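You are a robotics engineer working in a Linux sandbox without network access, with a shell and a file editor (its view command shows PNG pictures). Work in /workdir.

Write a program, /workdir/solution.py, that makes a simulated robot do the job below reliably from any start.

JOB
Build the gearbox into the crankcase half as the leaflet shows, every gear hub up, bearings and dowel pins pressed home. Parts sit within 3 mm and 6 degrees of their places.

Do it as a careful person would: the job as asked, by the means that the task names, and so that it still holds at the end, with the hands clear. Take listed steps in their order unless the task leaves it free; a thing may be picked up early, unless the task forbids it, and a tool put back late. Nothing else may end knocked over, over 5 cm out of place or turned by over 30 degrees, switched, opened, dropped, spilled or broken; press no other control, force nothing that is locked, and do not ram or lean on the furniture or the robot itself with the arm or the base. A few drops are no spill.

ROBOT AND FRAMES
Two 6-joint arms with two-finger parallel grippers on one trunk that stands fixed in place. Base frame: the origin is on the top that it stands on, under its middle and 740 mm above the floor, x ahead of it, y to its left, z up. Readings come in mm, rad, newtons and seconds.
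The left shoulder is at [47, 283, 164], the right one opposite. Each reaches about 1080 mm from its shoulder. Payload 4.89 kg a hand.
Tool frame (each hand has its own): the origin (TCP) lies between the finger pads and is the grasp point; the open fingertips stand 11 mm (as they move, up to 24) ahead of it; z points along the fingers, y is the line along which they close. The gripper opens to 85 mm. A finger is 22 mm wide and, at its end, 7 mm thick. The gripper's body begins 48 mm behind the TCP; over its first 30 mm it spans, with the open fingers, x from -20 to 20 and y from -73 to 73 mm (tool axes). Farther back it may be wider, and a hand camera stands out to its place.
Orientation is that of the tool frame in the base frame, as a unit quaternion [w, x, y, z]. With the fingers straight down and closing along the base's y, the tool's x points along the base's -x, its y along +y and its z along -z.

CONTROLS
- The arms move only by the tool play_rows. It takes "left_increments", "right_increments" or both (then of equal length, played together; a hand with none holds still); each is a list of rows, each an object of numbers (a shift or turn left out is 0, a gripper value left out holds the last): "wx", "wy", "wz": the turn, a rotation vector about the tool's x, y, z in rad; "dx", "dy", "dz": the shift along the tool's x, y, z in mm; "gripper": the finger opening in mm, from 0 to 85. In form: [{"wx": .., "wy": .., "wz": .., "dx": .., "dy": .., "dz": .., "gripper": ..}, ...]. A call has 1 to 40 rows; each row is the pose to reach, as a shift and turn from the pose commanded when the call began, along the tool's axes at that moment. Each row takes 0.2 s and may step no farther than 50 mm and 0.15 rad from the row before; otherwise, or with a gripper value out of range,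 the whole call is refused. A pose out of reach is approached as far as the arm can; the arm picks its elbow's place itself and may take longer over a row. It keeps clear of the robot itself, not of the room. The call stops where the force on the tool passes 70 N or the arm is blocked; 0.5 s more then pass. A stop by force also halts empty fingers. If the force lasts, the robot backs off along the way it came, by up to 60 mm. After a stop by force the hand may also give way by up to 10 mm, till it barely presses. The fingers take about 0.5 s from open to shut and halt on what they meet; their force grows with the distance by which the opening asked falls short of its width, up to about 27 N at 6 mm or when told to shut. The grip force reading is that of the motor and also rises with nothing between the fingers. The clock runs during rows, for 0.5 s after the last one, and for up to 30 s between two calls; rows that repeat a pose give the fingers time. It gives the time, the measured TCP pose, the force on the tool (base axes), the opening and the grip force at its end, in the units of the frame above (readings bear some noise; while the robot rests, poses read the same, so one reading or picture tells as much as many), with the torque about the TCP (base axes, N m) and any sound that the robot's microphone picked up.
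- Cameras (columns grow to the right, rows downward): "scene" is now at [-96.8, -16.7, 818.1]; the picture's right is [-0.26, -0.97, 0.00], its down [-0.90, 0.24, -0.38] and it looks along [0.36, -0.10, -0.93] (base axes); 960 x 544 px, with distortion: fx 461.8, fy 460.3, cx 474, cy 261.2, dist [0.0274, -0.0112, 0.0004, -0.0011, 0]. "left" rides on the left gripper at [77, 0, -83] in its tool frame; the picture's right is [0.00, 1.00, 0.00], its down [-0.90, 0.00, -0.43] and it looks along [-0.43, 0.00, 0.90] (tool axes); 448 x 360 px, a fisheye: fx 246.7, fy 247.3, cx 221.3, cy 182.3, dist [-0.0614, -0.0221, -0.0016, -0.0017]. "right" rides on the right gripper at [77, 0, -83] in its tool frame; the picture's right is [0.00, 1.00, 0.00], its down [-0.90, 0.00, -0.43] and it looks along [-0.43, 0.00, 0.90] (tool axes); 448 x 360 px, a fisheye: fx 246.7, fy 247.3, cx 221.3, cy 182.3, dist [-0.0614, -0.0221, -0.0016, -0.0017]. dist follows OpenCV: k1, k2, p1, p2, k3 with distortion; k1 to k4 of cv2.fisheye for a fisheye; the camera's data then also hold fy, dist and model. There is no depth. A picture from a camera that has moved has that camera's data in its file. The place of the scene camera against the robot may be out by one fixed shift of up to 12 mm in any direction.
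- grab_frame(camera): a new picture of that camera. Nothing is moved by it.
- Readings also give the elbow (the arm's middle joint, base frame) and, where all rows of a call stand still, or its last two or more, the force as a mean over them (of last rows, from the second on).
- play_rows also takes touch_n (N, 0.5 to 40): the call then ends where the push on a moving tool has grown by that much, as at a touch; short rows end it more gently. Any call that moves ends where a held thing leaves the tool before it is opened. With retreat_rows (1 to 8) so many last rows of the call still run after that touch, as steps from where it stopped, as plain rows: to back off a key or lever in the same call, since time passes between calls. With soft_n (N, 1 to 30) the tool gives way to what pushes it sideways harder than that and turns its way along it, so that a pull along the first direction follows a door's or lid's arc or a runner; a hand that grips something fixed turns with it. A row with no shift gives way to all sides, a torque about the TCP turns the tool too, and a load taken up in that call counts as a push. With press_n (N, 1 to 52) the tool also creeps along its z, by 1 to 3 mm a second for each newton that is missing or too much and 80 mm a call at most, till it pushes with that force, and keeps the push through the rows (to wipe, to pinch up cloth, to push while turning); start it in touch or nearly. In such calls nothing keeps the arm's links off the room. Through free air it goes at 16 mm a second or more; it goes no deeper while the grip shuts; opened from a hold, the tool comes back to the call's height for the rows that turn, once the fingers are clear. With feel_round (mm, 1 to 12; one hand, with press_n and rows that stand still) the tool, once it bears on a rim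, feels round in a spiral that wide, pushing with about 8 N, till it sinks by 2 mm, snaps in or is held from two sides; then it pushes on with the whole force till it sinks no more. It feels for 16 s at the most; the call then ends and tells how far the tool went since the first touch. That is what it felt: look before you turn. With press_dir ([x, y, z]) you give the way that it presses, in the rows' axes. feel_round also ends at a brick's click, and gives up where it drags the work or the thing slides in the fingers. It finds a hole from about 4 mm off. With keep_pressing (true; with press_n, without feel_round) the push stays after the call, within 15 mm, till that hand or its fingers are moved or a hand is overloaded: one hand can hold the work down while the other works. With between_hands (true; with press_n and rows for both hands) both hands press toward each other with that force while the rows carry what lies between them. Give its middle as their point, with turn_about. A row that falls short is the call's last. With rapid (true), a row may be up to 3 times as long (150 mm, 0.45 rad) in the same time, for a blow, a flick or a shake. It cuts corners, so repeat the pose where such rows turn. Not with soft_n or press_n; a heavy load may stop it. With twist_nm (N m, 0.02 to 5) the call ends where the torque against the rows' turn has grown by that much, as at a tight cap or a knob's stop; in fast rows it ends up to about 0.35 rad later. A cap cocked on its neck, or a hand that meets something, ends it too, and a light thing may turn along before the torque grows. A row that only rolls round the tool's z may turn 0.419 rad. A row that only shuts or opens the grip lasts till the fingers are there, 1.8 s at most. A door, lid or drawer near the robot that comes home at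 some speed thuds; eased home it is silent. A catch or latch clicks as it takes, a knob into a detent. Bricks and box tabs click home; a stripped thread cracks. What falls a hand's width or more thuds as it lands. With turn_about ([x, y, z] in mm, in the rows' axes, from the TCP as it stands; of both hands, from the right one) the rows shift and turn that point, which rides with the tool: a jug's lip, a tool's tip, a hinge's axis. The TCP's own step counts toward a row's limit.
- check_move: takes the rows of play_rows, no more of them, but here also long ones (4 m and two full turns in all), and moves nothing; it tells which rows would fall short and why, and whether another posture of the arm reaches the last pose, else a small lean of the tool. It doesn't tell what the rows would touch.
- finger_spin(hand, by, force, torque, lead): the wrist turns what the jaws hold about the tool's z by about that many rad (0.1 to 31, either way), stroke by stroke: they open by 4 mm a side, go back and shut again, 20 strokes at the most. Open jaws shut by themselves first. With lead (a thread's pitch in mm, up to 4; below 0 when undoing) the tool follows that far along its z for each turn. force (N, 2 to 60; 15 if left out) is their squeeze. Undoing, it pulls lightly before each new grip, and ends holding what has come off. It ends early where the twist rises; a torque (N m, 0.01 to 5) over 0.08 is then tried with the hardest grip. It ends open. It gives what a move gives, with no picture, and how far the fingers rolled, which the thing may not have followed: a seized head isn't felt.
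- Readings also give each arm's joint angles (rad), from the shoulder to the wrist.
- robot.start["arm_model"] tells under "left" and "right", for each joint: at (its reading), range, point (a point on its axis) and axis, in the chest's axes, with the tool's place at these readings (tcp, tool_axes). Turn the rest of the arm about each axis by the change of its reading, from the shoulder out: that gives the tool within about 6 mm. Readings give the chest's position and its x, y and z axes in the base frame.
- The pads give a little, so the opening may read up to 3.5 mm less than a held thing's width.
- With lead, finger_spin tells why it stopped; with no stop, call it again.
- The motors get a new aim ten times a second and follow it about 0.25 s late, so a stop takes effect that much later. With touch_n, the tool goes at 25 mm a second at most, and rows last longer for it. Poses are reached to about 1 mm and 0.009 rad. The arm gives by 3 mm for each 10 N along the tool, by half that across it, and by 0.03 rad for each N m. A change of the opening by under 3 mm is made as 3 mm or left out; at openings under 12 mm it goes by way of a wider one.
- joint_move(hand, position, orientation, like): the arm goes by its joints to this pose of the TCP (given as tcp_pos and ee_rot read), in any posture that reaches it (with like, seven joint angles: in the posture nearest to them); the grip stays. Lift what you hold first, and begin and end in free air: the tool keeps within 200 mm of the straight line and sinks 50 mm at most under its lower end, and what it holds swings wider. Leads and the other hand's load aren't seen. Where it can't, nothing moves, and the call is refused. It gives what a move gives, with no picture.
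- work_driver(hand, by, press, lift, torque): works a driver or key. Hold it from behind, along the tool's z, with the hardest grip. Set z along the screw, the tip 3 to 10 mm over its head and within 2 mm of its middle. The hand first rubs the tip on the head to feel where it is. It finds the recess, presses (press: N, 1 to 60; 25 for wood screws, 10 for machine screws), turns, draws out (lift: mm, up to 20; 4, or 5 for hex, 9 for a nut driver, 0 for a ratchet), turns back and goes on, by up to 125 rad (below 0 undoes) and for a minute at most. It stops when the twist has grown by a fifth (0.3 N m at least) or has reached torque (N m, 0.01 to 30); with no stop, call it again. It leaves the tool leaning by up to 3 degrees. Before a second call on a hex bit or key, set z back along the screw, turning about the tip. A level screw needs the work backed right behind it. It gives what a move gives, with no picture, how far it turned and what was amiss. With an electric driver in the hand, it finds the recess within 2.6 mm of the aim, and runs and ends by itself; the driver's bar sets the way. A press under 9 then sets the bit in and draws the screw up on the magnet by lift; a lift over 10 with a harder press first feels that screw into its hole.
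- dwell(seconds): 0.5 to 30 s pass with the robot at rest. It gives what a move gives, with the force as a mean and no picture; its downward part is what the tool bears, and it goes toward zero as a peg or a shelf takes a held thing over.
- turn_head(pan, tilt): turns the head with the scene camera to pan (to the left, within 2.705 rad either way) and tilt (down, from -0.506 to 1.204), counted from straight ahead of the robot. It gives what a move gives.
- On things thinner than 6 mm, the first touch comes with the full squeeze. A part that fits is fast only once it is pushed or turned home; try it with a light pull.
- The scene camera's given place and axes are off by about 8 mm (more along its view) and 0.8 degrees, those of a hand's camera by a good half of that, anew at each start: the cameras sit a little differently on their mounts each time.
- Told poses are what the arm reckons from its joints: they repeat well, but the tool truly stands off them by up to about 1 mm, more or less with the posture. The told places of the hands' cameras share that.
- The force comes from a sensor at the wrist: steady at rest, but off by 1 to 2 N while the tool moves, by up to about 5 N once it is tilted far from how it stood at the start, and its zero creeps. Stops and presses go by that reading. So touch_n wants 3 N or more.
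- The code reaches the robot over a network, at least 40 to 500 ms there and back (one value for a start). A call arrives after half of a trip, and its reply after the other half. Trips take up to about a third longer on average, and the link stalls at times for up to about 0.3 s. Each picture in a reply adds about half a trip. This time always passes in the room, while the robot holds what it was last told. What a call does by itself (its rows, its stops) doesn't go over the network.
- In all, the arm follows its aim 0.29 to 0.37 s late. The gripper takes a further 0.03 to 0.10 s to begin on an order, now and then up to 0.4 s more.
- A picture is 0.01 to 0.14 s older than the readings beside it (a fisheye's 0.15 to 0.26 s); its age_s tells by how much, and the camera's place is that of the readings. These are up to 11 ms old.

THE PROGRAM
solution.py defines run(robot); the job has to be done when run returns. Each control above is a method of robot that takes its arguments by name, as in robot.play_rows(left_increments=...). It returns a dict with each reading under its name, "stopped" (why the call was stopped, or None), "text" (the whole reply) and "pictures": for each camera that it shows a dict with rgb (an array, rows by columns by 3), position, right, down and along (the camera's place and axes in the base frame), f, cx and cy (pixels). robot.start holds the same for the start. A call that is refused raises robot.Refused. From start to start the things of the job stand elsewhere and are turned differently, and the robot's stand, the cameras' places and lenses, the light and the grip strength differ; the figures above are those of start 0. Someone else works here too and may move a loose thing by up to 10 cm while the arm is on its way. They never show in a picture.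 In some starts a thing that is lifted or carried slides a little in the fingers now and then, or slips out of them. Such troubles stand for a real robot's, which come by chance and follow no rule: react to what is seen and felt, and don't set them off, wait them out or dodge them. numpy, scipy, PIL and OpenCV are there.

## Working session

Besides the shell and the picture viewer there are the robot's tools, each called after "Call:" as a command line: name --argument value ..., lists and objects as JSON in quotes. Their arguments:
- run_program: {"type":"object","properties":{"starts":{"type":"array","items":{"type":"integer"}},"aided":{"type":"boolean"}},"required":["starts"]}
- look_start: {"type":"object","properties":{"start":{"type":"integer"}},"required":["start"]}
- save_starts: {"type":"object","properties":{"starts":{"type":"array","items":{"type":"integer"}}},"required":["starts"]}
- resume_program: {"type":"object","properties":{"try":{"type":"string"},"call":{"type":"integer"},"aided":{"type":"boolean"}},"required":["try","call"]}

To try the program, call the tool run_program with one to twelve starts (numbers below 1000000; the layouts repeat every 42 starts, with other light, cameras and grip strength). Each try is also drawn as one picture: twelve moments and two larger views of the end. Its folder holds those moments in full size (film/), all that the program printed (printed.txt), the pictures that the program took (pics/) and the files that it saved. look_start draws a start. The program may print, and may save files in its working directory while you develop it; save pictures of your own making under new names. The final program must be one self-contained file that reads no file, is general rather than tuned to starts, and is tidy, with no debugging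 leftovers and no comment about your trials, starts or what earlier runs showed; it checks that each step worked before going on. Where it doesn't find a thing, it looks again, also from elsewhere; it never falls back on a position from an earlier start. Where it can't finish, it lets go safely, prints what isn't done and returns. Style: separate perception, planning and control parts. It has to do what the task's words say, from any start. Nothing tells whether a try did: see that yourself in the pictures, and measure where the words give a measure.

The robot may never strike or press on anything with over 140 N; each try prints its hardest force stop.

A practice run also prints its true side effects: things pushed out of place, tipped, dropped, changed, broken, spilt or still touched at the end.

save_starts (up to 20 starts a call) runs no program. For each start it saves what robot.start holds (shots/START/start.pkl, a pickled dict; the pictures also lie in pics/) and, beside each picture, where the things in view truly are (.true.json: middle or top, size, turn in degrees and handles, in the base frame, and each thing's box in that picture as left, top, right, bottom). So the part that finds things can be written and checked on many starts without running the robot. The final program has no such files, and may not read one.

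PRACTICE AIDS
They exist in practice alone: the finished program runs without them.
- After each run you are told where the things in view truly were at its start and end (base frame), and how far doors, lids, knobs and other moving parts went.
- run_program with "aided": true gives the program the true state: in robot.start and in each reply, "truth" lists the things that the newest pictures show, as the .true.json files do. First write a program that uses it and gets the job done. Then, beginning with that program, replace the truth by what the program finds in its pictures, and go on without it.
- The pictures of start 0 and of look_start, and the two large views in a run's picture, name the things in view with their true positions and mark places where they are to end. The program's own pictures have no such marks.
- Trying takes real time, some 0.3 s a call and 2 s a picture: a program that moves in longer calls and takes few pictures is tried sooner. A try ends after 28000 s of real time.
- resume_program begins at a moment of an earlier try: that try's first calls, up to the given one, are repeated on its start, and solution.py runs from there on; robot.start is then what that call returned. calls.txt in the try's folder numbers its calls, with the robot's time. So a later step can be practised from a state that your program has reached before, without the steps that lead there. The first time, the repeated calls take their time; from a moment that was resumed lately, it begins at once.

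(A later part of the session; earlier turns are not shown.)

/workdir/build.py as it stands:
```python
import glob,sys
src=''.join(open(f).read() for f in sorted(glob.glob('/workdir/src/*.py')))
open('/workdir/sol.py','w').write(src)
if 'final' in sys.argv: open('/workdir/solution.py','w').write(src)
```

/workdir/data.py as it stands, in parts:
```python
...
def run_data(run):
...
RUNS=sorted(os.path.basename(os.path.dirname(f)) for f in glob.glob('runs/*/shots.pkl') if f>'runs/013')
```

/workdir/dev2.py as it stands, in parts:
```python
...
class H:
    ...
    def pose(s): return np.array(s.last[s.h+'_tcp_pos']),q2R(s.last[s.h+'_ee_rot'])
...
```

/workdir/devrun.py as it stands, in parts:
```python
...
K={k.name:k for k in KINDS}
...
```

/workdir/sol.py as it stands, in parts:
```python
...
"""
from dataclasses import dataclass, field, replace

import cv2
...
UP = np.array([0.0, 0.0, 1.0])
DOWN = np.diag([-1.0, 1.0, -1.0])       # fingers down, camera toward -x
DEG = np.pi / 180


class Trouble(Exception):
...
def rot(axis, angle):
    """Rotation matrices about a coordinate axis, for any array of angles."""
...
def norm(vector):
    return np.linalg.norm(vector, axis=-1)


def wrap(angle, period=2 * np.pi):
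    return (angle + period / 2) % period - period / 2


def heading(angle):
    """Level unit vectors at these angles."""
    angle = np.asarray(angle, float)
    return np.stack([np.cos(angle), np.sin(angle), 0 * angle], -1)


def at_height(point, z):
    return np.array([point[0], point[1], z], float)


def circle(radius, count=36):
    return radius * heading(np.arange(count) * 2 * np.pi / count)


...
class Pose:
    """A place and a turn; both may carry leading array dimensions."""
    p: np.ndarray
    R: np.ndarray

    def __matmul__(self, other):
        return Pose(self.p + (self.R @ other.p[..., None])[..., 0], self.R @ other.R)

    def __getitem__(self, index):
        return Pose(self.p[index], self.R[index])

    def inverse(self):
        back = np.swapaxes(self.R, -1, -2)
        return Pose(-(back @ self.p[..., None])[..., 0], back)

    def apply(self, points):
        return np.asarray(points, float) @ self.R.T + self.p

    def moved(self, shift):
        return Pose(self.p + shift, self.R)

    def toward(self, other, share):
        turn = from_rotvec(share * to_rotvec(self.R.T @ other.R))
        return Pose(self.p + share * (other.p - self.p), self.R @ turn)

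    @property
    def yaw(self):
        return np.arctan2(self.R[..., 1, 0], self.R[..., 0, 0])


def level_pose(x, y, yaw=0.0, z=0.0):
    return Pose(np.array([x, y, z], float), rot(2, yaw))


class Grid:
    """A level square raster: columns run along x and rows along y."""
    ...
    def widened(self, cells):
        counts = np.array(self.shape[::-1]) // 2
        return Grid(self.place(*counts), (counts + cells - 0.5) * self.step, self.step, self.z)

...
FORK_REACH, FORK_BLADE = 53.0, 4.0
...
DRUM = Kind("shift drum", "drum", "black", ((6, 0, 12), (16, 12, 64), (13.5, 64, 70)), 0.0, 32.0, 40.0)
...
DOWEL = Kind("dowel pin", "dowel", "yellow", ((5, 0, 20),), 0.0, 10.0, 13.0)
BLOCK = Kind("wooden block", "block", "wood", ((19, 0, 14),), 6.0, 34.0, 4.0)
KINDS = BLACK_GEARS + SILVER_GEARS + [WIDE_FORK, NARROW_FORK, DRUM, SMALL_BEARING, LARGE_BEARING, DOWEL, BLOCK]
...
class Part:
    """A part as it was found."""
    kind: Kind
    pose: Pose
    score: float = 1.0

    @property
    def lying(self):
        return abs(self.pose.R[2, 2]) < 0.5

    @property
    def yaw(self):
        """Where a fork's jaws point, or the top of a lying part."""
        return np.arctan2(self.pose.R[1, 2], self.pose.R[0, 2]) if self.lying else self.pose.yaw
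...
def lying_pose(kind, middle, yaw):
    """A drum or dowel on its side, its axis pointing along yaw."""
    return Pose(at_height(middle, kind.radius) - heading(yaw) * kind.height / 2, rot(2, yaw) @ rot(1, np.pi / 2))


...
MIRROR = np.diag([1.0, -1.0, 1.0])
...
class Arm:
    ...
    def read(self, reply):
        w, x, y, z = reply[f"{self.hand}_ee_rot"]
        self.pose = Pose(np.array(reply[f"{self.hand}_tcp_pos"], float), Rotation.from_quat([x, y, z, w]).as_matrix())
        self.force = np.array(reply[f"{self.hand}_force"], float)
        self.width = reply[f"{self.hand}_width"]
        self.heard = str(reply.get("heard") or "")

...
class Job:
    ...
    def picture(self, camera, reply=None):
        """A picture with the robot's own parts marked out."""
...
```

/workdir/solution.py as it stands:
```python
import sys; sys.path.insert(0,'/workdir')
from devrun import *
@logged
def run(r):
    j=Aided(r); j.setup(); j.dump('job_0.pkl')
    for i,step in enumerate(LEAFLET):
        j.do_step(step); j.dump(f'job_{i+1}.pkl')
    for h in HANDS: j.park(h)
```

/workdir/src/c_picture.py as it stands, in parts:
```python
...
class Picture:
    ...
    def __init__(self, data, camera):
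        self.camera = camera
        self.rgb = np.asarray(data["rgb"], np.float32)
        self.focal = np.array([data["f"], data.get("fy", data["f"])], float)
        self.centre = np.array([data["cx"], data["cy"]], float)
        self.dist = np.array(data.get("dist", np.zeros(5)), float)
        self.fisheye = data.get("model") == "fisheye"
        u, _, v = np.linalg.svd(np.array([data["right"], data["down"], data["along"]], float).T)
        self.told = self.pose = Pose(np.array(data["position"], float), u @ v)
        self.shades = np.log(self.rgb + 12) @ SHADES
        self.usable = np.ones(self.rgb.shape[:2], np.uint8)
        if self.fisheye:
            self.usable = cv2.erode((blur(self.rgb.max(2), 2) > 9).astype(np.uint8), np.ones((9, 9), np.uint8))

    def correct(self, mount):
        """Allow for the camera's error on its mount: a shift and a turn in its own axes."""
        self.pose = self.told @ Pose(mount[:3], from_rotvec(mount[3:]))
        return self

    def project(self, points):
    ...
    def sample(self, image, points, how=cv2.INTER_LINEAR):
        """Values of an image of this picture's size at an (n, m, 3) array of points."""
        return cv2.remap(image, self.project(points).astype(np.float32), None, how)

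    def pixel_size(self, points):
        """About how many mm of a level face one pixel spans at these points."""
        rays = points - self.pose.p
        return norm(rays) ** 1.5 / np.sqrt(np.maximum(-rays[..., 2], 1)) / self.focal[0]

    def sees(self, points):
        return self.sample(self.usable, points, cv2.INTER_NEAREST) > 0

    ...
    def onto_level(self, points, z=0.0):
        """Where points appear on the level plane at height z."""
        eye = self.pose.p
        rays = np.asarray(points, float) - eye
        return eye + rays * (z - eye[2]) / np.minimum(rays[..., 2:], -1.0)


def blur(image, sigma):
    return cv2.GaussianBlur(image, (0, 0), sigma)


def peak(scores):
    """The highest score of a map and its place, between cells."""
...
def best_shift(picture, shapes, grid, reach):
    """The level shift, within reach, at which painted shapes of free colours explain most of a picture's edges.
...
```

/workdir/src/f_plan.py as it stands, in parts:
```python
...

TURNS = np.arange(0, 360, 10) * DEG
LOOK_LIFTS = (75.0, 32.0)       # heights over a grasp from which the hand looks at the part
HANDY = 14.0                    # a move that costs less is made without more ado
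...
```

```bash
cd /workdir && cat > src/d_parts.py <<'E'


# ---- the parts

def ramp(values, low, high):
    return np.clip((values - low) / (high - low), 0, 1)


def colour_maps(picture):
    """How surely each pixel is of each of the parts' colours, judged against the green table round it."""
    shades, usable = blur(picture.shades, 0.6), picture.usable > 0
    small = lambda image: cv2.resize(image, None, fx=0.25, fy=0.25, interpolation=cv2.INTER_AREA)
    spread = lambda image: cv2.resize(blur(image, 3) + 0.1 * blur(image, 14), usable.shape[::-1])
    greenish = usable & (shades[..., 1] > 0.17)
    table = np.median(shades[greenish], axis=0) if greenish.any() else np.zeros(3)
    for darkest in (-1.0, -0.35):
        bright, green, warm = np.moveaxis(shades - table, -1, 0)
        bare = (usable & (np.abs(green) < 0.11) & (np.abs(warm) < 0.2) & (bright > darkest)).astype(np.float32) + 1e-5
        table = spread(small(shades * bare[..., None])) / spread(small(bare))[..., None]
    bright, green, warm = np.moveaxis(shades - table, -1, 0)
    grey, tinted = ramp(-green, 0.08, 0.2), ramp(warm, 0.22, 0.48)
    neutral = (1 - tinted) * ramp(warm, -0.4, -0.22)
    reddish = ramp(-green, 0.0, 0.12)
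    glare = ramp(picture.rgb.min(2), 190, 240)
    return {"black": neutral * np.maximum(grey * ramp(-bright, -0.05, 0.25), ramp(-bright, 0.35, 0.7)),
            "silver": neutral * grey * ramp(bright, -0.25, 0.05),
            "orange": np.maximum(tinted * reddish, 0.6 * glare),
            "yellow": np.maximum(tinted * (1 - reddish), 0.6 * glare),
            "blue": grey * ramp(-warm, 0.2, 0.4)}


def faces(part):
    """What is seen of a part from above, from the bottom up: (colour or None, points, whether to take their hull)."""
    kind, colour = part.kind, part.kind.colour
    disc = lambda paint, radius, z: (paint, circle(radius) + z * UP, False)
    wall = lambda paint, radius, low, high: (paint, np.vstack([circle(radius) + z * UP for z in (low, high)]), True)
    radius, top = kind.radius, kind.height
    if kind.family == "gear":
        hub = kind.slices[1][0]
        return [wall(colour if colour == "black" else None, radius - 1, 0, 10), disc(None, radius - 0.4, 10),
                disc(colour, max(radius - 3, hub), 10), wall(colour, hub, 10, top), disc(colour, hub, top),
                disc(None, kind.bore, top)]
    if kind.family == "bearing":
        ring = 0.22 * (radius - kind.bore)
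        return [wall(None, radius, 0, top), disc("steel", radius, top), disc(colour, radius - ring, top),
                disc("steel", kind.bore + 1.3 * ring, top), disc("steel", kind.bore, top)]
    if kind.jaws:
        outer = kind.jaws + 5.3
        arc = lambda size, start, end: size * heading(np.linspace(start, end, 14)) + [FORK_REACH, 0, 0]
        root = np.pi - np.arcsin(6 / outer)
        half = np.vstack([[0, 6, 0], arc(outer, root, 80 * DEG), arc(kind.jaws, 80 * DEG, np.pi)])
        blade = np.vstack([half, half[::-1] @ MIRROR])
        return [(None, blade, False), (None, blade + FORK_BLADE / 2 * UP, False), (colour, blade + FORK_BLADE * UP, False),
                wall(None, radius, 0, top), disc(colour, radius, top), disc(None, kind.bore, top)]
    if kind is DRUM:
        pieces = [wall("silver" if part.lying else None, *kind.slices[0]), wall(colour, *kind.slices[1]),
                  wall(None, *kind.slices[2])]
        return [pieces[0], pieces[2], pieces[1]] if part.lying else pieces + [disc("silver", 10.0, top)]
    return [wall(None, radius, 0, top), wall(colour, radius - 1.2, 0, top)]


def face_level(part):
    """The height of a part's most telling face."""
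    if part.lying:
        return part.middle[2]
    return part.pose.p[2] + (FORK_BLADE if part.kind.jaws else 10.0 if part.kind.family == "gear" else part.kind.height)


def outlines(picture, part, step):
    """A part's faces as the camera would see them: their colours, numbered outlines, and a grid round them."""
    level, paints, shapes = face_level(part), [], []
    for paint, points, hull in faces(part):
        outline = picture.onto_level(part.pose.apply(points), level)[:, :2]
        paints.append(paint)
        shapes.append((len(paints), cv2.convexHull(outline.astype(np.float32))[:, 0] if hull else outline))
    points = np.vstack([outline for _, outline in shapes])
    return paints, shapes, Grid((points.min(0) + points.max(0)) / 2, np.ptp(points, axis=0) / 2 + 6, step, level)


def match_colours(picture, part, reach):
    """The part, shifted within reach to where its colours fit best and end at its outline; with that fit as its score."""
    pixel = picture.pixel_size(part.middle)
    paints, shapes, grid = outlines(picture, part, float(np.clip(0.8 * pixel, 0.7, 1.4)))
    masks = grid.paint(shapes, len(paints))
    colour, whole = part.kind.colour, sum(masks)
    own = sum(mask for mask, paint in zip(masks, paints) if paint != "steel")
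    near = blur(own, 2.2 / grid.step)
    cells = int(reach / grid.step) + 1
    points = grid.widened(cells).points()
    seen = picture.sees(points).astype(np.float32)
    total = lambda image, weights: cv2.matchTemplate(image, weights, cv2.TM_CCORR)
    found, in_view = 0.0, 1.0
    groups = [(paint, sum(mask for mask, its in zip(masks, paints) if its == paint) * (1.15 - near))
              for paint in set(paints) & set(picture.colours)]
    shares = [0.7 if paint == colour else 0.3 for paint, _ in groups]
    for (paint, weights), share in zip(groups + [(colour, near * (1 - own))], list(np.divide(shares, sum(shares))) + [-1]):
        visible = total(seen, weights) + 1e-3
        found = found + share * total(picture.sample(picture.colours[paint], points) * seen, weights) / visible
        in_view = np.minimum(in_view, visible / (weights.sum() + 1e-3))
    score, place = peak(found * ramp(in_view, 0.25, 0.6))
    return Part(part.kind, part.pose.moved(at_height((place - cells) * grid.step, 0)), score, pixel)


def resting(kind, middle, yaw=0.0, lying=False):
    """A part on the table with its middle over this point."""
    if lying:
        return Part(kind, lying_pose(kind, middle, yaw))
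    return Part(kind, level_pose(*(at_height(middle, 0) - 24 * bool(kind.jaws) * heading(yaw))[:2], yaw))


def turned(part, angle):
    """The part turned about the upright through its middle."""
    return replace(part, pose=Pose(part.middle, rot(2, angle)) @ part.pose.moved(-part.middle))


def search(picture, kind, middle, reach):
    """The best match for a kind of part near a point, however it is turned."""
    tries = []
    if kind.jaws:
        tries += [resting(kind, middle, yaw) for yaw in TURNS[::2]]
    elif kind is not DOWEL:
        tries += [resting(kind, middle)]
    if kind in (DOWEL, DRUM):
        tries += [resting(kind, middle, yaw, lying=True) for yaw in TURNS[:18 if kind is DOWEL else 36:2]]
    best = max((match_colours(picture, part, reach) for part in tries), key=lambda part: part.score)
    return follow_up(picture, best, 3.0, 10 * DEG) if best.score > 0.15 else best


def follow_up(picture, part, reach, swing):
    """The best match for a part near its present pose."""
    angles = np.linspace(-swing, swing, 2 * int(swing / (4 * DEG)) + 1) if part.kind.jaws or part.lying else [0.0]
    return max((match_colours(picture, turned(part, angle), reach) for angle in angles), key=lambda part: part.score)


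def sharpen(picture, part, reach=2.5):
    """The part's pose to a fraction of a pixel, from its edges; with the share of them that it explains as its score."""
    def shifted(part):
        _, shapes, grid = outlines(picture, part, 0.4)
        share, shift = best_shift(picture, shapes, grid, reach)
        return replace(part, pose=part.pose.moved(shift), score=share)

    if part.kind.jaws or part.lying:
        for swing in np.array([3.0, 1.0]) * (DEG if part.kind.jaws else 2.5 * DEG):
            tries = [shifted(turned(part, angle)) for angle in (-swing, 0, swing)]
            place = peak(np.array([[each.score for each in tries]]))[1][0]
            part = turned(tries[round(place)], (place - round(place)) * swing)
    return shifted(part)


def sightings(picture, kinds, free):
    """Everything in a picture that may be a part of these kinds; free is a grid's mask of where to look."""
    grid, allowed = free
    points = grid.points()
    allowed = allowed & picture.sees(points) & (picture.pixel_size(points) < 3.2)
    found = []
    for colour in {kind.colour for kind in kinds}:
        patches = blur(picture.sample(picture.colours[colour], points) * allowed, 1.5 / grid.step) > 0.35
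        for *corner, width, height, area in cv2.connectedComponentsWithStats(patches.astype(np.uint8))[2][1:]:
            middle = grid.place(*(np.add(corner, (width / 2, height / 2)) - 0.5))
            size = max(width, height) * grid.step
            for kind in kinds:
                span = 2 * kind.radius + 45 * bool(kind.jaws)
                if kind.colour == colour and area * grid.step ** 2 > 3 * span and 0.6 * span < size < 200:
                    found.append(search(picture, kind, middle, max(size - span, 0) / 2 + 8))
    return [part for part in found if part.score > 0.25]
E
python - <<'E'
s=open('/workdir/src/a_base.py').read()
s=s.replace("    score: float = 1.0\n","    score: float = 1.0  # how well it matched\n    pixel: float = 0.0  # mm to a pixel where it was seen\n")
s=s.replace("from dataclasses import dataclass, field, replace\n","from dataclasses import dataclass, replace\nfrom functools import cached_property\n")
s=s.replace("DEG = np.pi / 180\n","DEG = np.pi / 180\nTURNS = np.arange(0, 360, 10) * DEG\n")
open('/workdir/src/a_base.py','w').write(s)
s=open('/workdir/src/f_plan.py').read()
s=s.replace("TURNS = np.arange(0, 360, 10) * DEG\n","")
open('/workdir/src/f_plan.py','w').write(s)
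s=open('/workdir/src/c_picture.py').read()
s=s.replace('''    def correct(self, mount):''','''    @cached_property
    def colours(self):
        return colour_maps(self)

    def correct(self, mount):''')
open('/workdir/src/c_picture.py','w').write(s)
E
python build.py; cat > t9.py <<'E'
from data import *
import collections,time,sys
np.set_printoptions(suppress=True,linewidth=200,precision=2)
D=collections.defaultdict(list)
for run in [r for r in RUNS if r>'014']:
    shots,M,pic=run_data(run)
    for s in shots:
        if s['cam'] not in M or not s['tag'].startswith('look'): continue
        p=pic(s); k=K[s['tag'][5:]]
        c=[t for t in p.truth if t.kind is k and norm((t.middle-p.tool.p)[:2])<60]
        if not c or (k is DOWEL and len(D[k.name])>12*(RUNS.index(run)-5)): continue
        t=c[0]; t0=time.time()
        f=search(p,k,t.middle+[5,-4,0],14); t1=time.time()
        rivals=[search(p,o,t.middle,14).score for o in KINDS if o is not k and o is not BLOCK and (o.family==k.family or o.colour==k.colour)]
        t2=time.time(); g=sharpen(p,f); t3=time.time()
        fw=p.pose.p-t.middle; fw[2]=0; fw/=norm(fw); R=np.array([fw,np.cross(UP,fw)])
        per=np.pi if k is DOWEL else 2*np.pi
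        dy=lambda a:wrap(a.yaw-t.yaw,per)/DEG*(k.jaws>0 or t.lying)
        D[k.name].append([f.score,max(rivals),g.score,*(R@(f.middle-t.middle)),dy(f),*(R@(g.middle-t.middle)),dy(g),t1-t0,t3-t2])
print('score min/med, rival max, share min | coarse mean, sd | fine mean, sd')
for k,v in D.items():
    v=np.array(v); print(f'{k:22}',len(v),np.r_[v[:,0].min(),np.median(v[:,0]),v[:,1].max(),v[:,2].min()],'|',v[:,3:6].mean(0),v[:,3:6].std(0),'|',v[:,6:9].mean(0),v[:,6:9].std(0),v[:,9:].mean(0))
E
python t9.py
```

```text
score min/med, rival max, share min | coarse mean, sd | fine mean, sd
smallest black gear    18 [0.15 0.6  0.57 0.25] | [-0.52  0.04  0.  ] [0.74 1.01 0.  ] | [0.06 0.15 0.  ] [1.41 1.05 0.  ] [0.04 0.02]
largest silver gear    18 [0.58 0.66 0.41 0.26] | [-0.59 -0.54  0.  ] [0.88 1.57 0.  ] | [ 0.36 -0.16  0.  ] [0.67 0.9  0.  ] [0.05 0.06]
small black gear       16 [0.47 0.65 0.72 0.07] | [-0.46 -0.84  0.  ] [0.55 2.39 0.  ] | [ 0.2  -0.04  0.  ] [0.39 0.8  0.  ] [0.04 0.02]
large silver gear      10 [0.62 0.7  0.89 0.25] | [-1.67  0.19  0.  ] [0.83 1.4  0.  ] | [-0.36  0.22  0.  ] [0.73 0.83 0.  ] [0.04 0.04]
wide shift fork        10 [0.66 0.7  0.24 0.6 ] | [-2.17  0.13  1.4 ] [1.16 0.3  0.49] | [-1.13  0.18 -0.1 ] [0.87 0.31 0.21] [0.22 0.27]
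large black gear       12 [0.61 0.66 0.84 0.26] | [-0.36  0.38  0.  ] [1.67 2.23 0.  ] | [-0.05  0.72  0.  ] [1.37 2.28 0.  ] [0.04 0.03]
small silver gear      12 [0.5  0.68 0.94 0.14] | [-0.65 -0.21  0.  ] [0.79 1.06 0.  ] | [ 0.2  -0.19  0.  ] [0.48 0.44 0.  ] [0.04 0.04]
narrow shift fork      10 [0.66 0.73 0.65 0.63] | [-1.82  0.86 -0.  ] [1.02 0.79 1.41] | [-1.3   0.75 -0.16] [1.04 0.54 0.44] [0.21 0.26]
largest black gear     8 [0.43 0.57 0.5  0.07] | [0.36 1.45 0.  ] [1.24 1.89 0.  ] | [-0.01  0.42  0.  ] [1.06 0.99 0.  ] [0.04 0.03]
smallest silver gear   10 [0.67 0.78 0.88 0.31] | [-0.91  0.53  0.  ] [0.62 1.11 0.  ] | [0.11 0.6  0.  ] [0.5  1.07 0.  ] [0.04 0.03]
shift drum             14 [0.5  0.67 0.62 0.05] | [-0.96  0.09  0.  ] [0.52 0.77 0.  ] | [-0.98  0.08  0.  ] [1.17 0.88 0.  ] [0.22 0.02]
small ball bearing     12 [0.66 0.74 0.22 0.76] | [ 0.18 -0.46  0.  ] [0.75 0.67 0.  ] | [ 0.12 -0.37  0.  ] [0.73 0.8  0.  ] [0.03 0.02]
large ball bearing     10 [0.77 0.8  0.01 0.75] | [0.12 0.63 0.  ] [0.46 0.74 0.  ] | [0.24 0.63 0.  ] [0.53 0.71 0.  ] [0.04 0.02]
dowel pin              56 [0.79 0.89 0.29 0.54] | [ 0.3  -0.19 -3.73] [ 0.47  1.04 16.28] | [ 0.24 -0.19 -3.21] [ 0.46  1.05 16.57] [0.07 0.04]
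```

```bash
cd /workdir && cat >> data.py <<'E'
def class_image(p):
    c=p.colours; im=np.zeros(p.rgb.shape,np.float32)
    for n,col in dict(black=(160,0,160),silver=(220,220,220),orange=(0,100,255),yellow=(0,230,230),blue=(255,60,0)).items(): im+=c[n][...,None]*np.array(col,np.float32)
    im[p.usable==0]=im[p.usable==0]*0.3+[0,70,0]
    return im.clip(0,255).astype(np.uint8)
def overlay(im,p,part,z=1,col=(0,0,255),off=(0,0)):
    for paint,pts,hull in faces(part):
        u=((p.project(part.pose.apply(pts))-off+0.5)*z-0.5).astype(np.float32)
        if hull: u=cv2.convexHull(u)[:,0]
        cv2.polylines(im,[np.round(u*16).astype(np.int32)],True,col,1,cv2.LINE_AA,4)
def crop(p,parts,centre,size=64,z=3,classes=False):
    u=np.round(p.project(centre)).astype(int)-size
    src=class_image(p) if classes else (255*(p.rgb[:,:,::-1]/255)**0.7).astype(np.uint8)
    src=cv2.copyMakeBorder(src,400,400,400,400,cv2.BORDER_CONSTANT); u=np.clip(u,-400,[src.shape[1]-400-2*size,src.shape[0]-400-2*size])
    im=cv2.resize(src[u[1]+400:u[1]+400+2*size,u[0]+400:u[0]+400+2*size],None,fx=z,fy=z,interpolation=cv2.INTER_CUBIC)
    for part,col in zip(parts,[(0,0,255),(0,255,0),(255,255,0)]): overlay(im,p,part,z,col,u)
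    return im
def sheet(ims,n,name='v/a.png'):
    ims=list(ims); ims+=[np.zeros_like(ims[0])]*(-len(ims)%n)
    cv2.imwrite(name,np.vstack([np.hstack(ims[i:i+n]) for i in range(0,len(ims),n)]))
def label(im,t): cv2.putText(im,t,(3,14),cv2.FONT_HERSHEY_SIMPLEX,0.5,(255,255,255),1,cv2.LINE_AA); return im
E
python - <<'E'
from data import *
ims=[]
for run in [r for r in RUNS if r>'016']:
    shots,M,pic=run_data(run)
    for s in shots:
        if s['cam'] not in M or not s['tag'].startswith('look'): continue
        k=K[s['tag'][5:]]
        if k.family not in('gear','drum'): continue
        p=pic(s)
        c=[t for t in p.truth if t.kind is k and norm((t.middle-p.tool.p)[:2])<60]
        if not c: continue
        t=c[0]; f=search(p,k,t.middle+[5,-4,0],14); g=sharpen(p,f)
        r=max([search(p,o,t.middle,14) for o in KINDS if o is not k and o is not BLOCK and (o.family==k.family or o.colour==k.colour)],key=lambda a:a.score)
        if r.score>f.score-0.1 or norm(g.middle-t.middle)>2.5:
            ims+=[label(crop(p,[g],t.middle,z=2),f'{run[9:]} {k.name[:12]} {f.score:.2f} {g.score:.2f}'),label(crop(p,[r],t.middle,classes=True,z=2),f'{r.kind.name[:16]} {r.score:.2f}')]
print(len(ims)); sheet(ims[:36],6)
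E
```

```text
130
```

View /workdir/v/a.png

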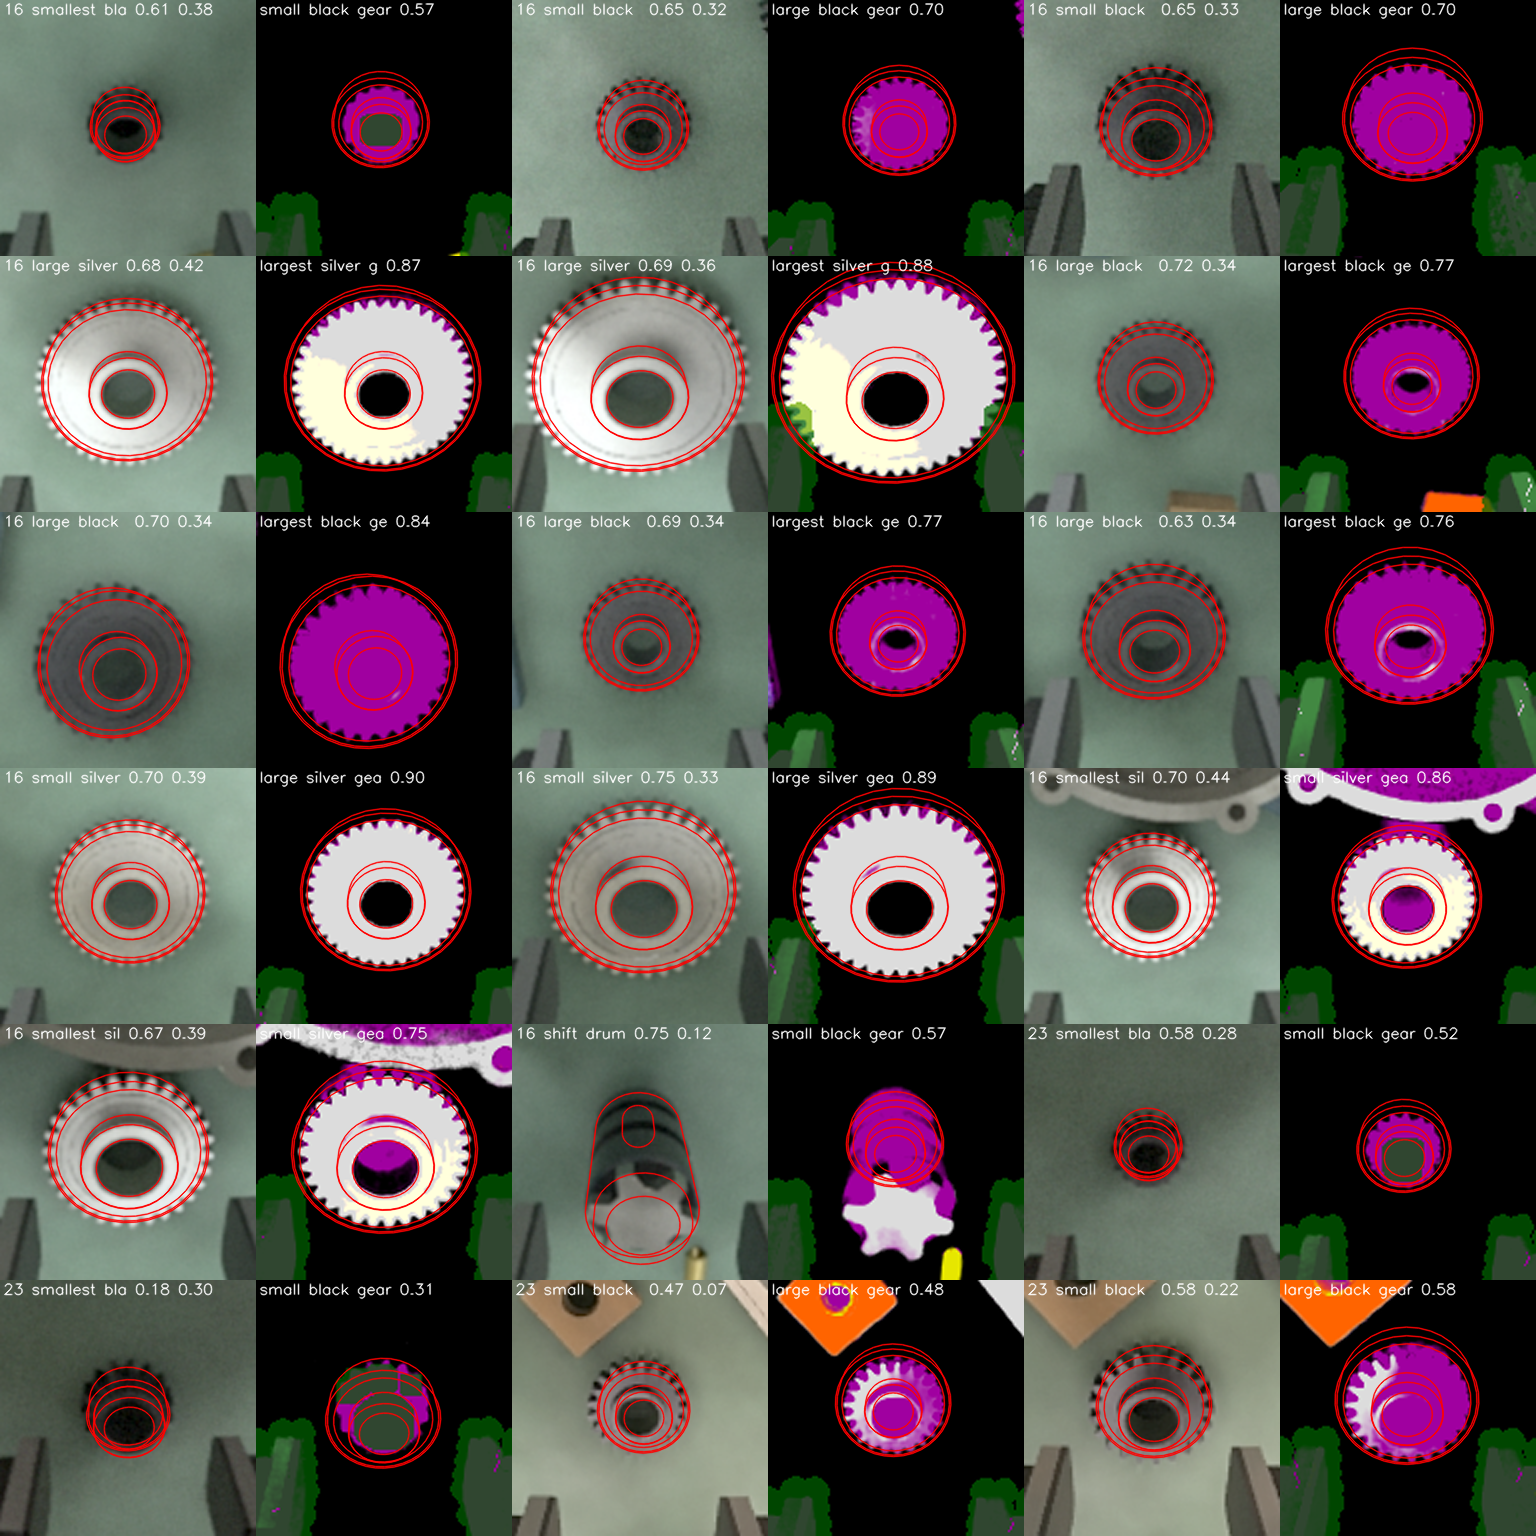

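```bash
cd /workdir && python - <<'E'
s=open('src/c_picture.py').read()
s=s.replace('''            self.usable = cv2.erode((blur(self.rgb.max(2), 2) > 9).astype(np.uint8), np.ones((9, 9), np.uint8))
''','''            rows, columns = np.indices(self.usable.shape)
            outer = np.hypot(columns - self.centre[0], rows - self.centre[1]) > 0.92 * self.centre[0]
            self.usable[outer & (blur(self.rgb.max(2), 1) < 9)] = 0
            self.usable = cv2.erode(self.usable, np.ones((9, 9), np.uint8))
''')
open('src/c_picture.py','w').write(s)
E
python build.py; python - <<'E'
from data import *
import collections
np.set_printoptions(suppress=True,linewidth=220,precision=2)
D=collections.defaultdict(list); ims={}
for run in [r for r in RUNS if r>'014']:
    shots,M,pic=run_data(run)
    for s in shots:
        if s['cam'] not in M or not s['tag'].startswith('look'): continue
        k=K[s['tag'][5:]]; p=pic(s)
        c=[t for t in p.truth if t.kind is k and norm((t.middle-p.tool.p)[:2])<60]
        if not c or k is DOWEL: continue
        g=sharpen(p,search(p,k,c[0].middle,8))
        if k.family=='gear':
            fw=p.pose.p-g.middle; a0=np.arctan2(fw[1],fw[0])
            ang=a0+np.r_[np.arange(75,115),-np.arange(75,115)]*DEG; rad=k.radius+np.arange(-4,4.1,0.5)
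            pts=g.pose.p+10*UP+heading(ang)[:,None]*rad[:,None]
            if p.sees(pts).all(): D[k.name].append(p.sample(np.minimum(p.colours['black']+p.colours['silver'],1),pts).mean(0))
        if p.pixel_size(g.middle)<0.75 or k.name not in ims:
          if run[9:] in('16','31') and (k.name not in ims or run[9:]=='31'):
            for z,nm in ((face_level(g),''),):
                gr=Grid(g.middle,45,0.2,z); im=(255*(p.sample(p.rgb,gr.points(),cv2.INTER_CUBIC).clip(0,255)[:,:,::-1]/255)**0.6).astype(np.uint8)
                for paint,pts,hull in faces(g):
                    if hull: continue
                    u=(p.onto_level(g.pose.apply(pts),z)[:,:2]-gr.origin)/gr.step
                    cv2.polylines(im,[np.round(u*16).astype(np.int32)],True,(0,0,255),1,cv2.LINE_AA,4)
                ims[k.name]=im
print(np.arange(-4,4.1,0.5))
for k,v in D.items(): print(f'{k:22}',len(v),np.median(v,0))
sheet(ims.values(),4)
E
```

```text
[-4.  -3.5 -3.  -2.5 -2.  -1.5 -1.  -0.5  0.   0.5  1.   1.5  2.   2.5  3.   3.5  4. ]
smallest black gear    18 [1.   1.   1.   1.   1.   1.   0.99 0.94 0.81 0.56 0.25 0.07 0.01 0.   0.   0.   0.  ]
largest silver gear    9 [1.   1.   1.   1.   1.   0.98 0.94 0.87 0.77 0.63 0.46 0.28 0.12 0.03 0.   0.   0.  ]
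small black gear       15 [1.   1.   1.   1.   1.   0.99 0.96 0.89 0.74 0.53 0.28 0.09 0.01 0.   0.   0.   0.  ]
large silver gear      5 [1.   1.   1.   1.   1.   0.98 0.94 0.85 0.75 0.61 0.43 0.23 0.08 0.02 0.   0.   0.  ]
large black gear       7 [1.   1.   1.   1.   1.   0.98 0.94 0.86 0.69 0.4  0.16 0.03 0.   0.   0.   0.   0.  ]
small silver gear      5 [1.   1.   1.   1.   1.   0.98 0.94 0.87 0.76 0.61 0.43 0.2  0.06 0.01 0.   0.   0.  ]
largest black gear     4 [1.   1.   1.   1.   1.   0.99 0.97 0.91 0.79 0.62 0.41 0.19 0.06 0.01 0.   0.   0.  ]
smallest silver gear   6 [1.   1.   1.   1.   0.98 0.96 0.91 0.83 0.72 0.53 0.32 0.13 0.03 0.   0.   0.   0.  ]
```

View /workdir/v/a.png

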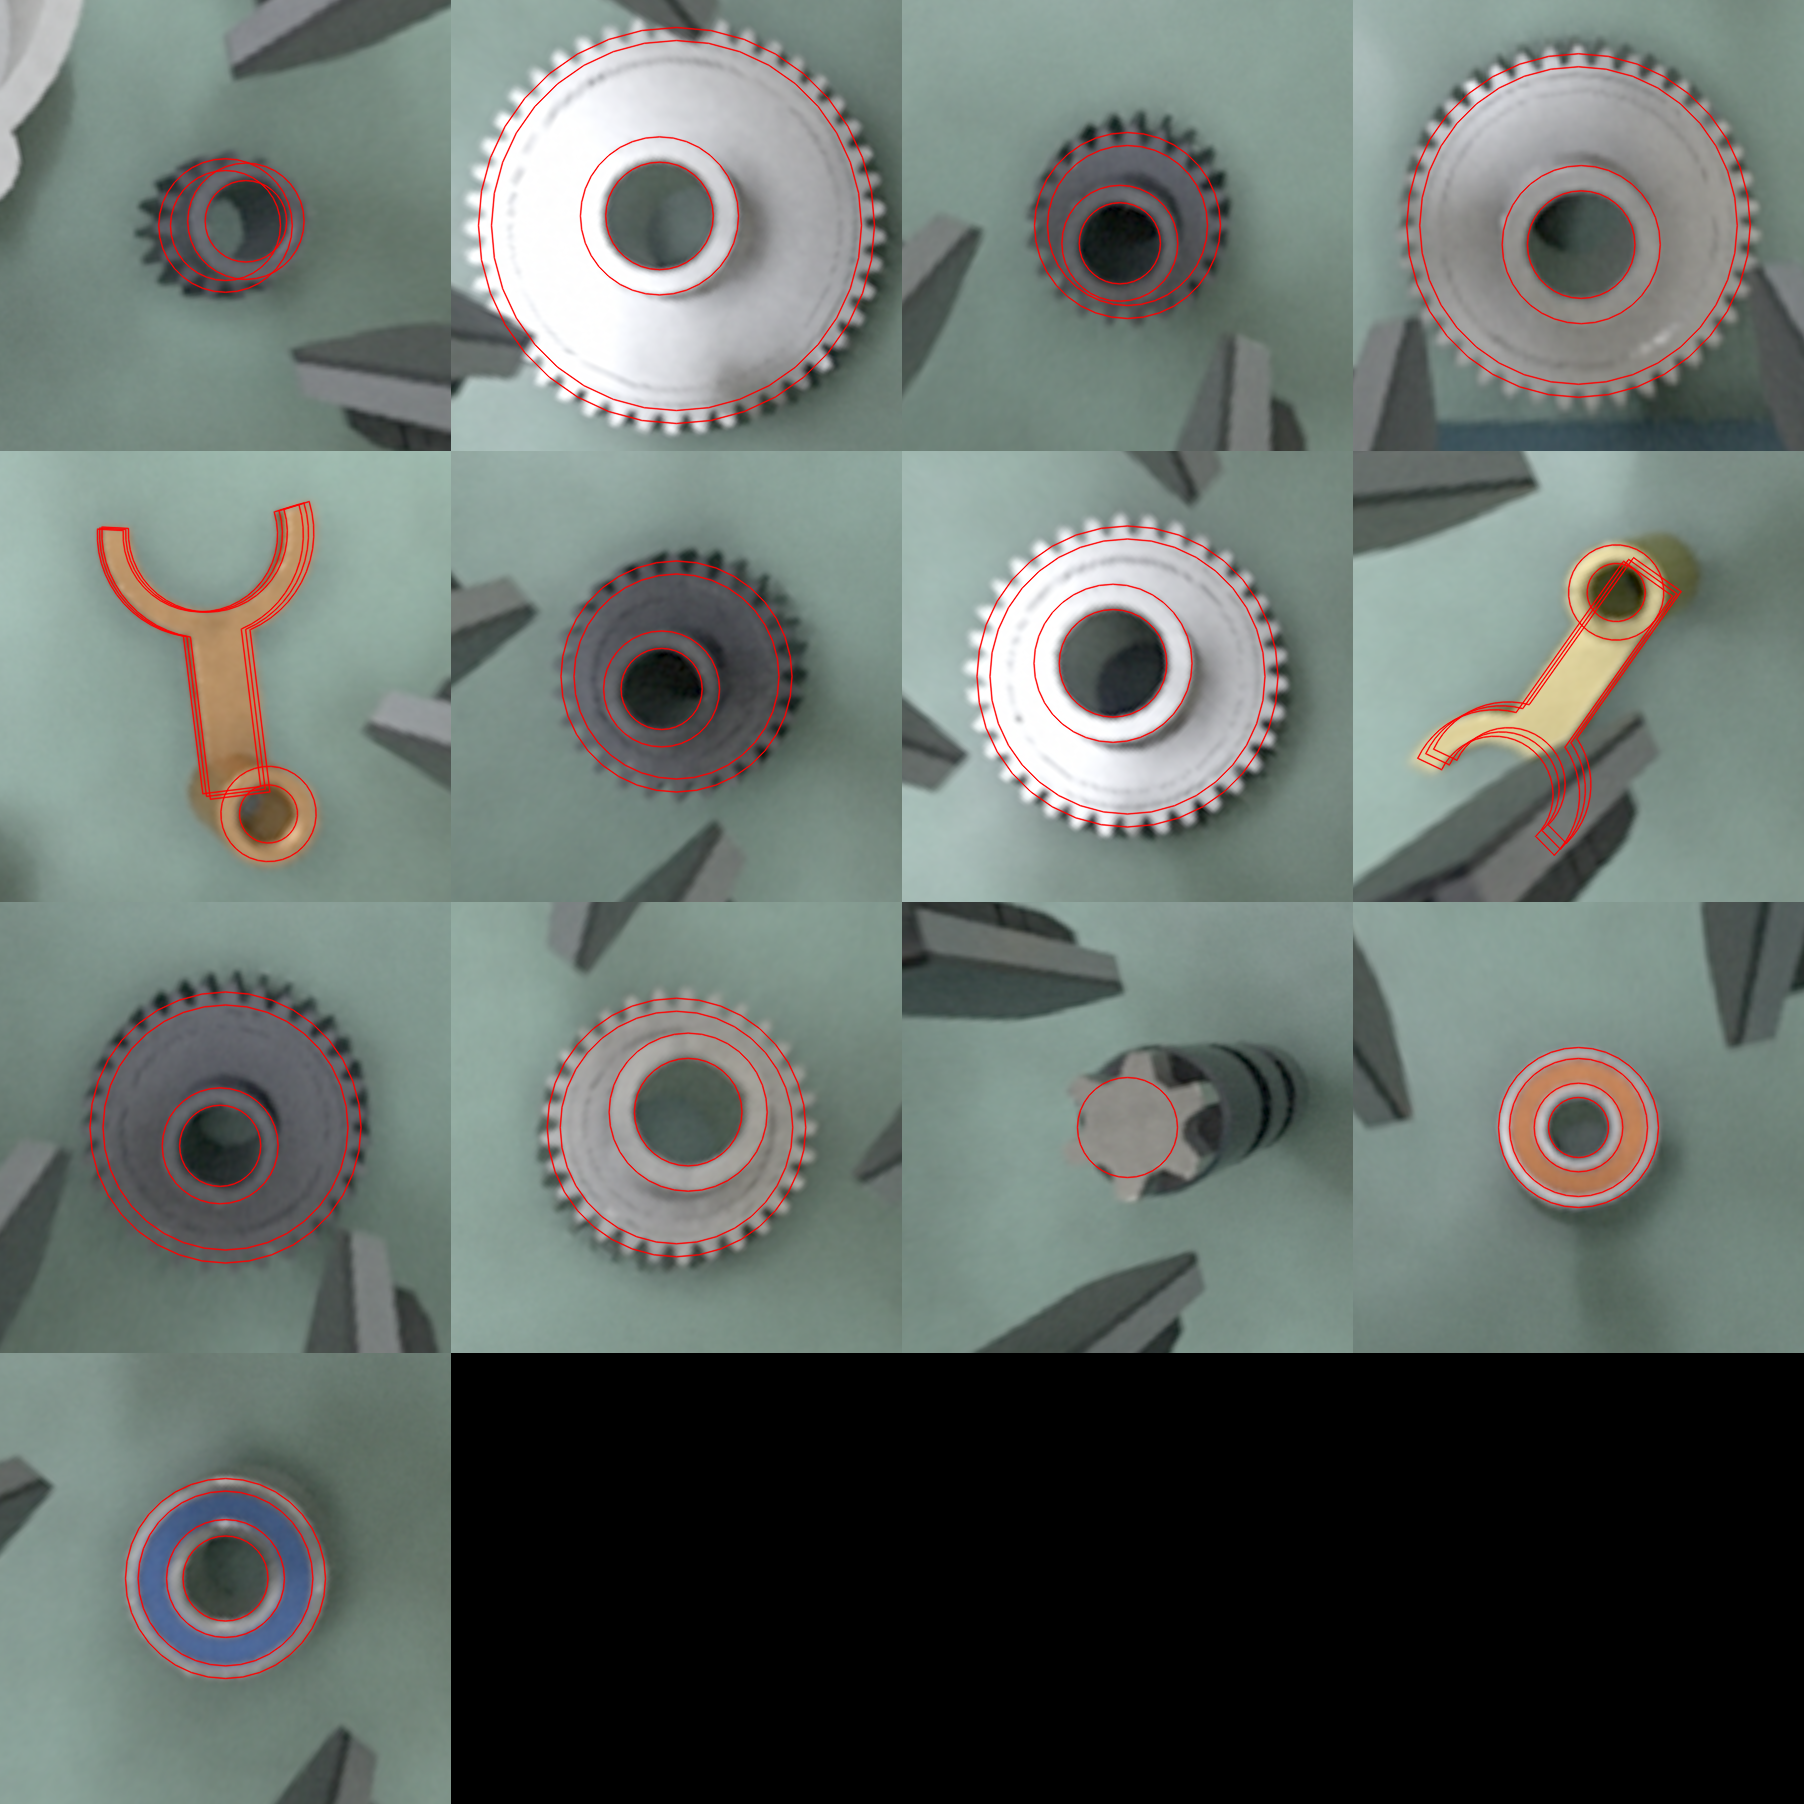

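```bash
cd /workdir && python - <<'E'
s=open('src/d_parts.py').read()
s=s.replace('''    return {"black": neutral * np.maximum(grey * ramp(-bright, -0.05, 0.25), ramp(-bright, 0.35, 0.7)),
            "silver": neutral * grey * ramp(bright, -0.25, 0.05),''','''    return {"black": neutral * np.maximum(grey * ramp(-bright, -0.3, 0.1), ramp(-bright, 0.35, 0.7)),
            "silver": neutral * grey * ramp(bright, -0.4, 0.0),''')
s=s.replace('''        return [wall(colour if colour == "black" else None, radius - 1, 0, 10), disc(None, radius - 0.4, 10),
                disc(colour, max(radius - 3, hub), 10), wall(colour, hub, 10, top), disc(colour, hub, top),
                disc(None, kind.bore, top)]''','''        dark = colour if colour == "black" else None
        return [wall(None, radius + 0.8, 0, 10), wall(dark, radius - 1.4, 0, 10), disc(None, radius + 1.0, 10),
                disc(colour, radius - 1.0, 10), wall(dark, hub, 10, top), disc(colour, hub, top),
                disc(None if dark else "steel", kind.bore, top)]''')
s=s.replace('''        return [pieces[0], pieces[2], pieces[1]] if part.lying else pieces + [disc("silver", 10.0, top)]''','''        star = circle(1.0, 48) * np.tile([15.2, 14.6, 11.0, 9.8, 9.4, 9.8, 11.0, 14.6], 6)[:, None] + top * UP
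        if part.lying:
            return [pieces[0], pieces[2], pieces[1]]
        return pieces[:2] + [disc(None, radius, kind.slices[1][2]), ("silver", star, False)]''')
s=s.replace('''    colour, whole = part.kind.colour, sum(masks)
''','''    colour = part.kind.colour
''')
s=s.replace('''    groups = [(paint, sum(mask for mask, its in zip(masks, paints) if its == paint) * (1.15 - near))
              for paint in set(paints) & set(picture.colours)]
''','''    groups = [(paint, sum(mask for mask, its in zip(masks, paints) if its == paint))
              for paint in set(paints) & set(picture.colours)]
    groups = [(paint, mask * (1.04 - blur(mask, 2.0 / grid.step))) for paint, mask in groups]
''')
s=s.replace('''    if kind.jaws:
        tries += [resting(kind, middle, yaw) for yaw in TURNS[::2]]
    elif kind is not DOWEL:
        tries += [resting(kind, middle)]
''','''    if kind is not DOWEL:
        tries += [resting(kind, middle, yaw) for yaw in TURNS[:36 if kind.jaws else 6 if kind is DRUM else 1:2]]
''')
s=s.replace("+ 1) if part.kind.jaws or part.lying else [0.0]","+ 1) if part.shows_yaw else [0.0]")
s=s.replace('''    if part.kind.jaws or part.lying:
        for swing''','''    if part.shows_yaw:
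        for swing''')
open('src/d_parts.py','w').write(s)
s=open('src/a_base.py').read()
s=s.replace('''    @property
    def yaw(self):
        """Where a fork''','''    @property
    def shows_yaw(self):
        return self.lying or self.kind.family in ("fork", "drum")

    @property
    def yaw(self):
        """Where a fork''')
open('src/a_base.py','w').write(s)
E
python build.py; sed -i 's/if not c or (k is DOWEL.*/if not c or (k is DOWEL and (run[9:]=="9" or s["call"]%4)): continue/' t9.py; python t9.py
```

```text
score min/med, rival max, share min | coarse mean, sd | fine mean, sd
smallest black gear    18 [0.86 0.89 0.54 0.33] | [-0.51  0.14  0.  ] [0.74 0.97 0.  ] | [-0.3   0.16  0.  ] [0.6  0.99 0.  ] [0.03 0.02]
largest silver gear    18 [0.75 0.82 0.41 0.27] | [-0.12 -0.19  0.  ] [0.61 0.95 0.  ] | [ 0.28 -0.17  0.  ] [0.68 0.89 0.  ] [0.05 0.06]
small black gear       16 [0.82 0.92 0.58 0.36] | [0.57 0.34 0.  ] [0.25 0.87 0.  ] | [-0.03  0.29  0.  ] [0.23 0.79 0.  ] [0.04 0.03]
large silver gear      10 [0.77 0.82 0.53 0.27] | [-1.    0.27  0.  ] [0.82 0.91 0.  ] | [-0.46  0.22  0.  ] [0.74 0.83 0.  ] [0.04 0.05]
wide shift fork        10 [0.63 0.69 0.34 0.6 ] | [-2.21  0.1   1.4 ] [1.14 0.3  0.49] | [-1.13  0.18 -0.1 ] [0.87 0.31 0.21] [0.23 0.28]
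large black gear       12 [0.89 0.94 0.66 0.36] | [0.36 0.63 0.  ] [1.56 2.33 0.  ] | [-0.23  0.7   0.  ] [1.36 2.31 0.  ] [0.04 0.04]
small silver gear      12 [0.78 0.82 0.57 0.27] | [-0.08 -0.2   0.  ] [0.39 0.48 0.  ] | [ 0.15 -0.16  0.  ] [0.46 0.46 0.  ] [0.04 0.05]
narrow shift fork      10 [0.35 0.72 0.63 0.33] | [-0.83  3.14 -6.  ] [ 2.43  4.29 12.08] | [-0.58  3.18 -6.23] [ 2.27  4.48 11.79] [0.22 0.26]
largest black gear     8 [0.78 0.88 0.46 0.33] | [0.24 0.16 0.  ] [0.98 0.62 0.  ] | [-0.31  0.14  0.  ] [1.07 0.51 0.  ] [0.04 0.04]
smallest silver gear   10 [0.8  0.83 0.51 0.33] | [-0.28  0.57  0.  ] [0.6  1.06 0.  ] | [0.  0.6 0. ] [0.46 1.07 0.  ] [0.04 0.04]
shift drum             14 [0.47 0.64 0.66 0.14] | [-2.07  0.04  0.  ] [1.32 0.71 0.  ] | [0.13 0.1  0.  ] [0.74 0.98 0.  ] [0.29 0.12]
small ball bearing     12 [0.65 0.74 0.23 0.76] | [ 0.12 -0.45  0.  ] [0.75 0.67 0.  ] | [ 0.12 -0.37  0.  ] [0.73 0.8  0.  ] [0.03 0.02]
large ball bearing     10 [0.74 0.78 0.01 0.75] | [0.08 0.63 0.  ] [0.47 0.74 0.  ] | [0.23 0.63 0.  ] [0.53 0.71 0.  ] [0.03 0.02]
dowel pin              13 [0.87 0.89 0.26 0.55] | [ 0.22 -0.35 -0.54] [0.58 1.04 1.28] | [ 0.22 -0.32  0.24] [0.55 1.07 0.68] [0.06 0.04]
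```

```bash
cd /workdir && python - <<'E'
from data import *
ims=[]
for run in [r for r in RUNS if r>'016']:
    shots,M,pic=run_data(run)
    for s in shots:
        if s['cam'] not in M or not s['tag'].startswith('look'): continue
        k=K[s['tag'][5:]]
        if k not in(NARROW_FORK,DRUM): continue
        p=pic(s)
        c=[t for t in p.truth if t.kind is k and norm((t.middle-p.tool.p)[:2])<60]
        if not c: continue
        t=c[0]; f=search(p,k,t.middle+[5,-4,0],14); g=sharpen(p,f)
        ims+=[label(crop(p,[g],t.middle,z=2),f'{run[9:]} {k.name[:12]} {f.score:.2f} {g.score:.2f}'),label(crop(p,[],t.middle,classes=True,z=2),f'')]
print(len(ims)); sheet(ims[:48],8)
E
```

```text
48
```

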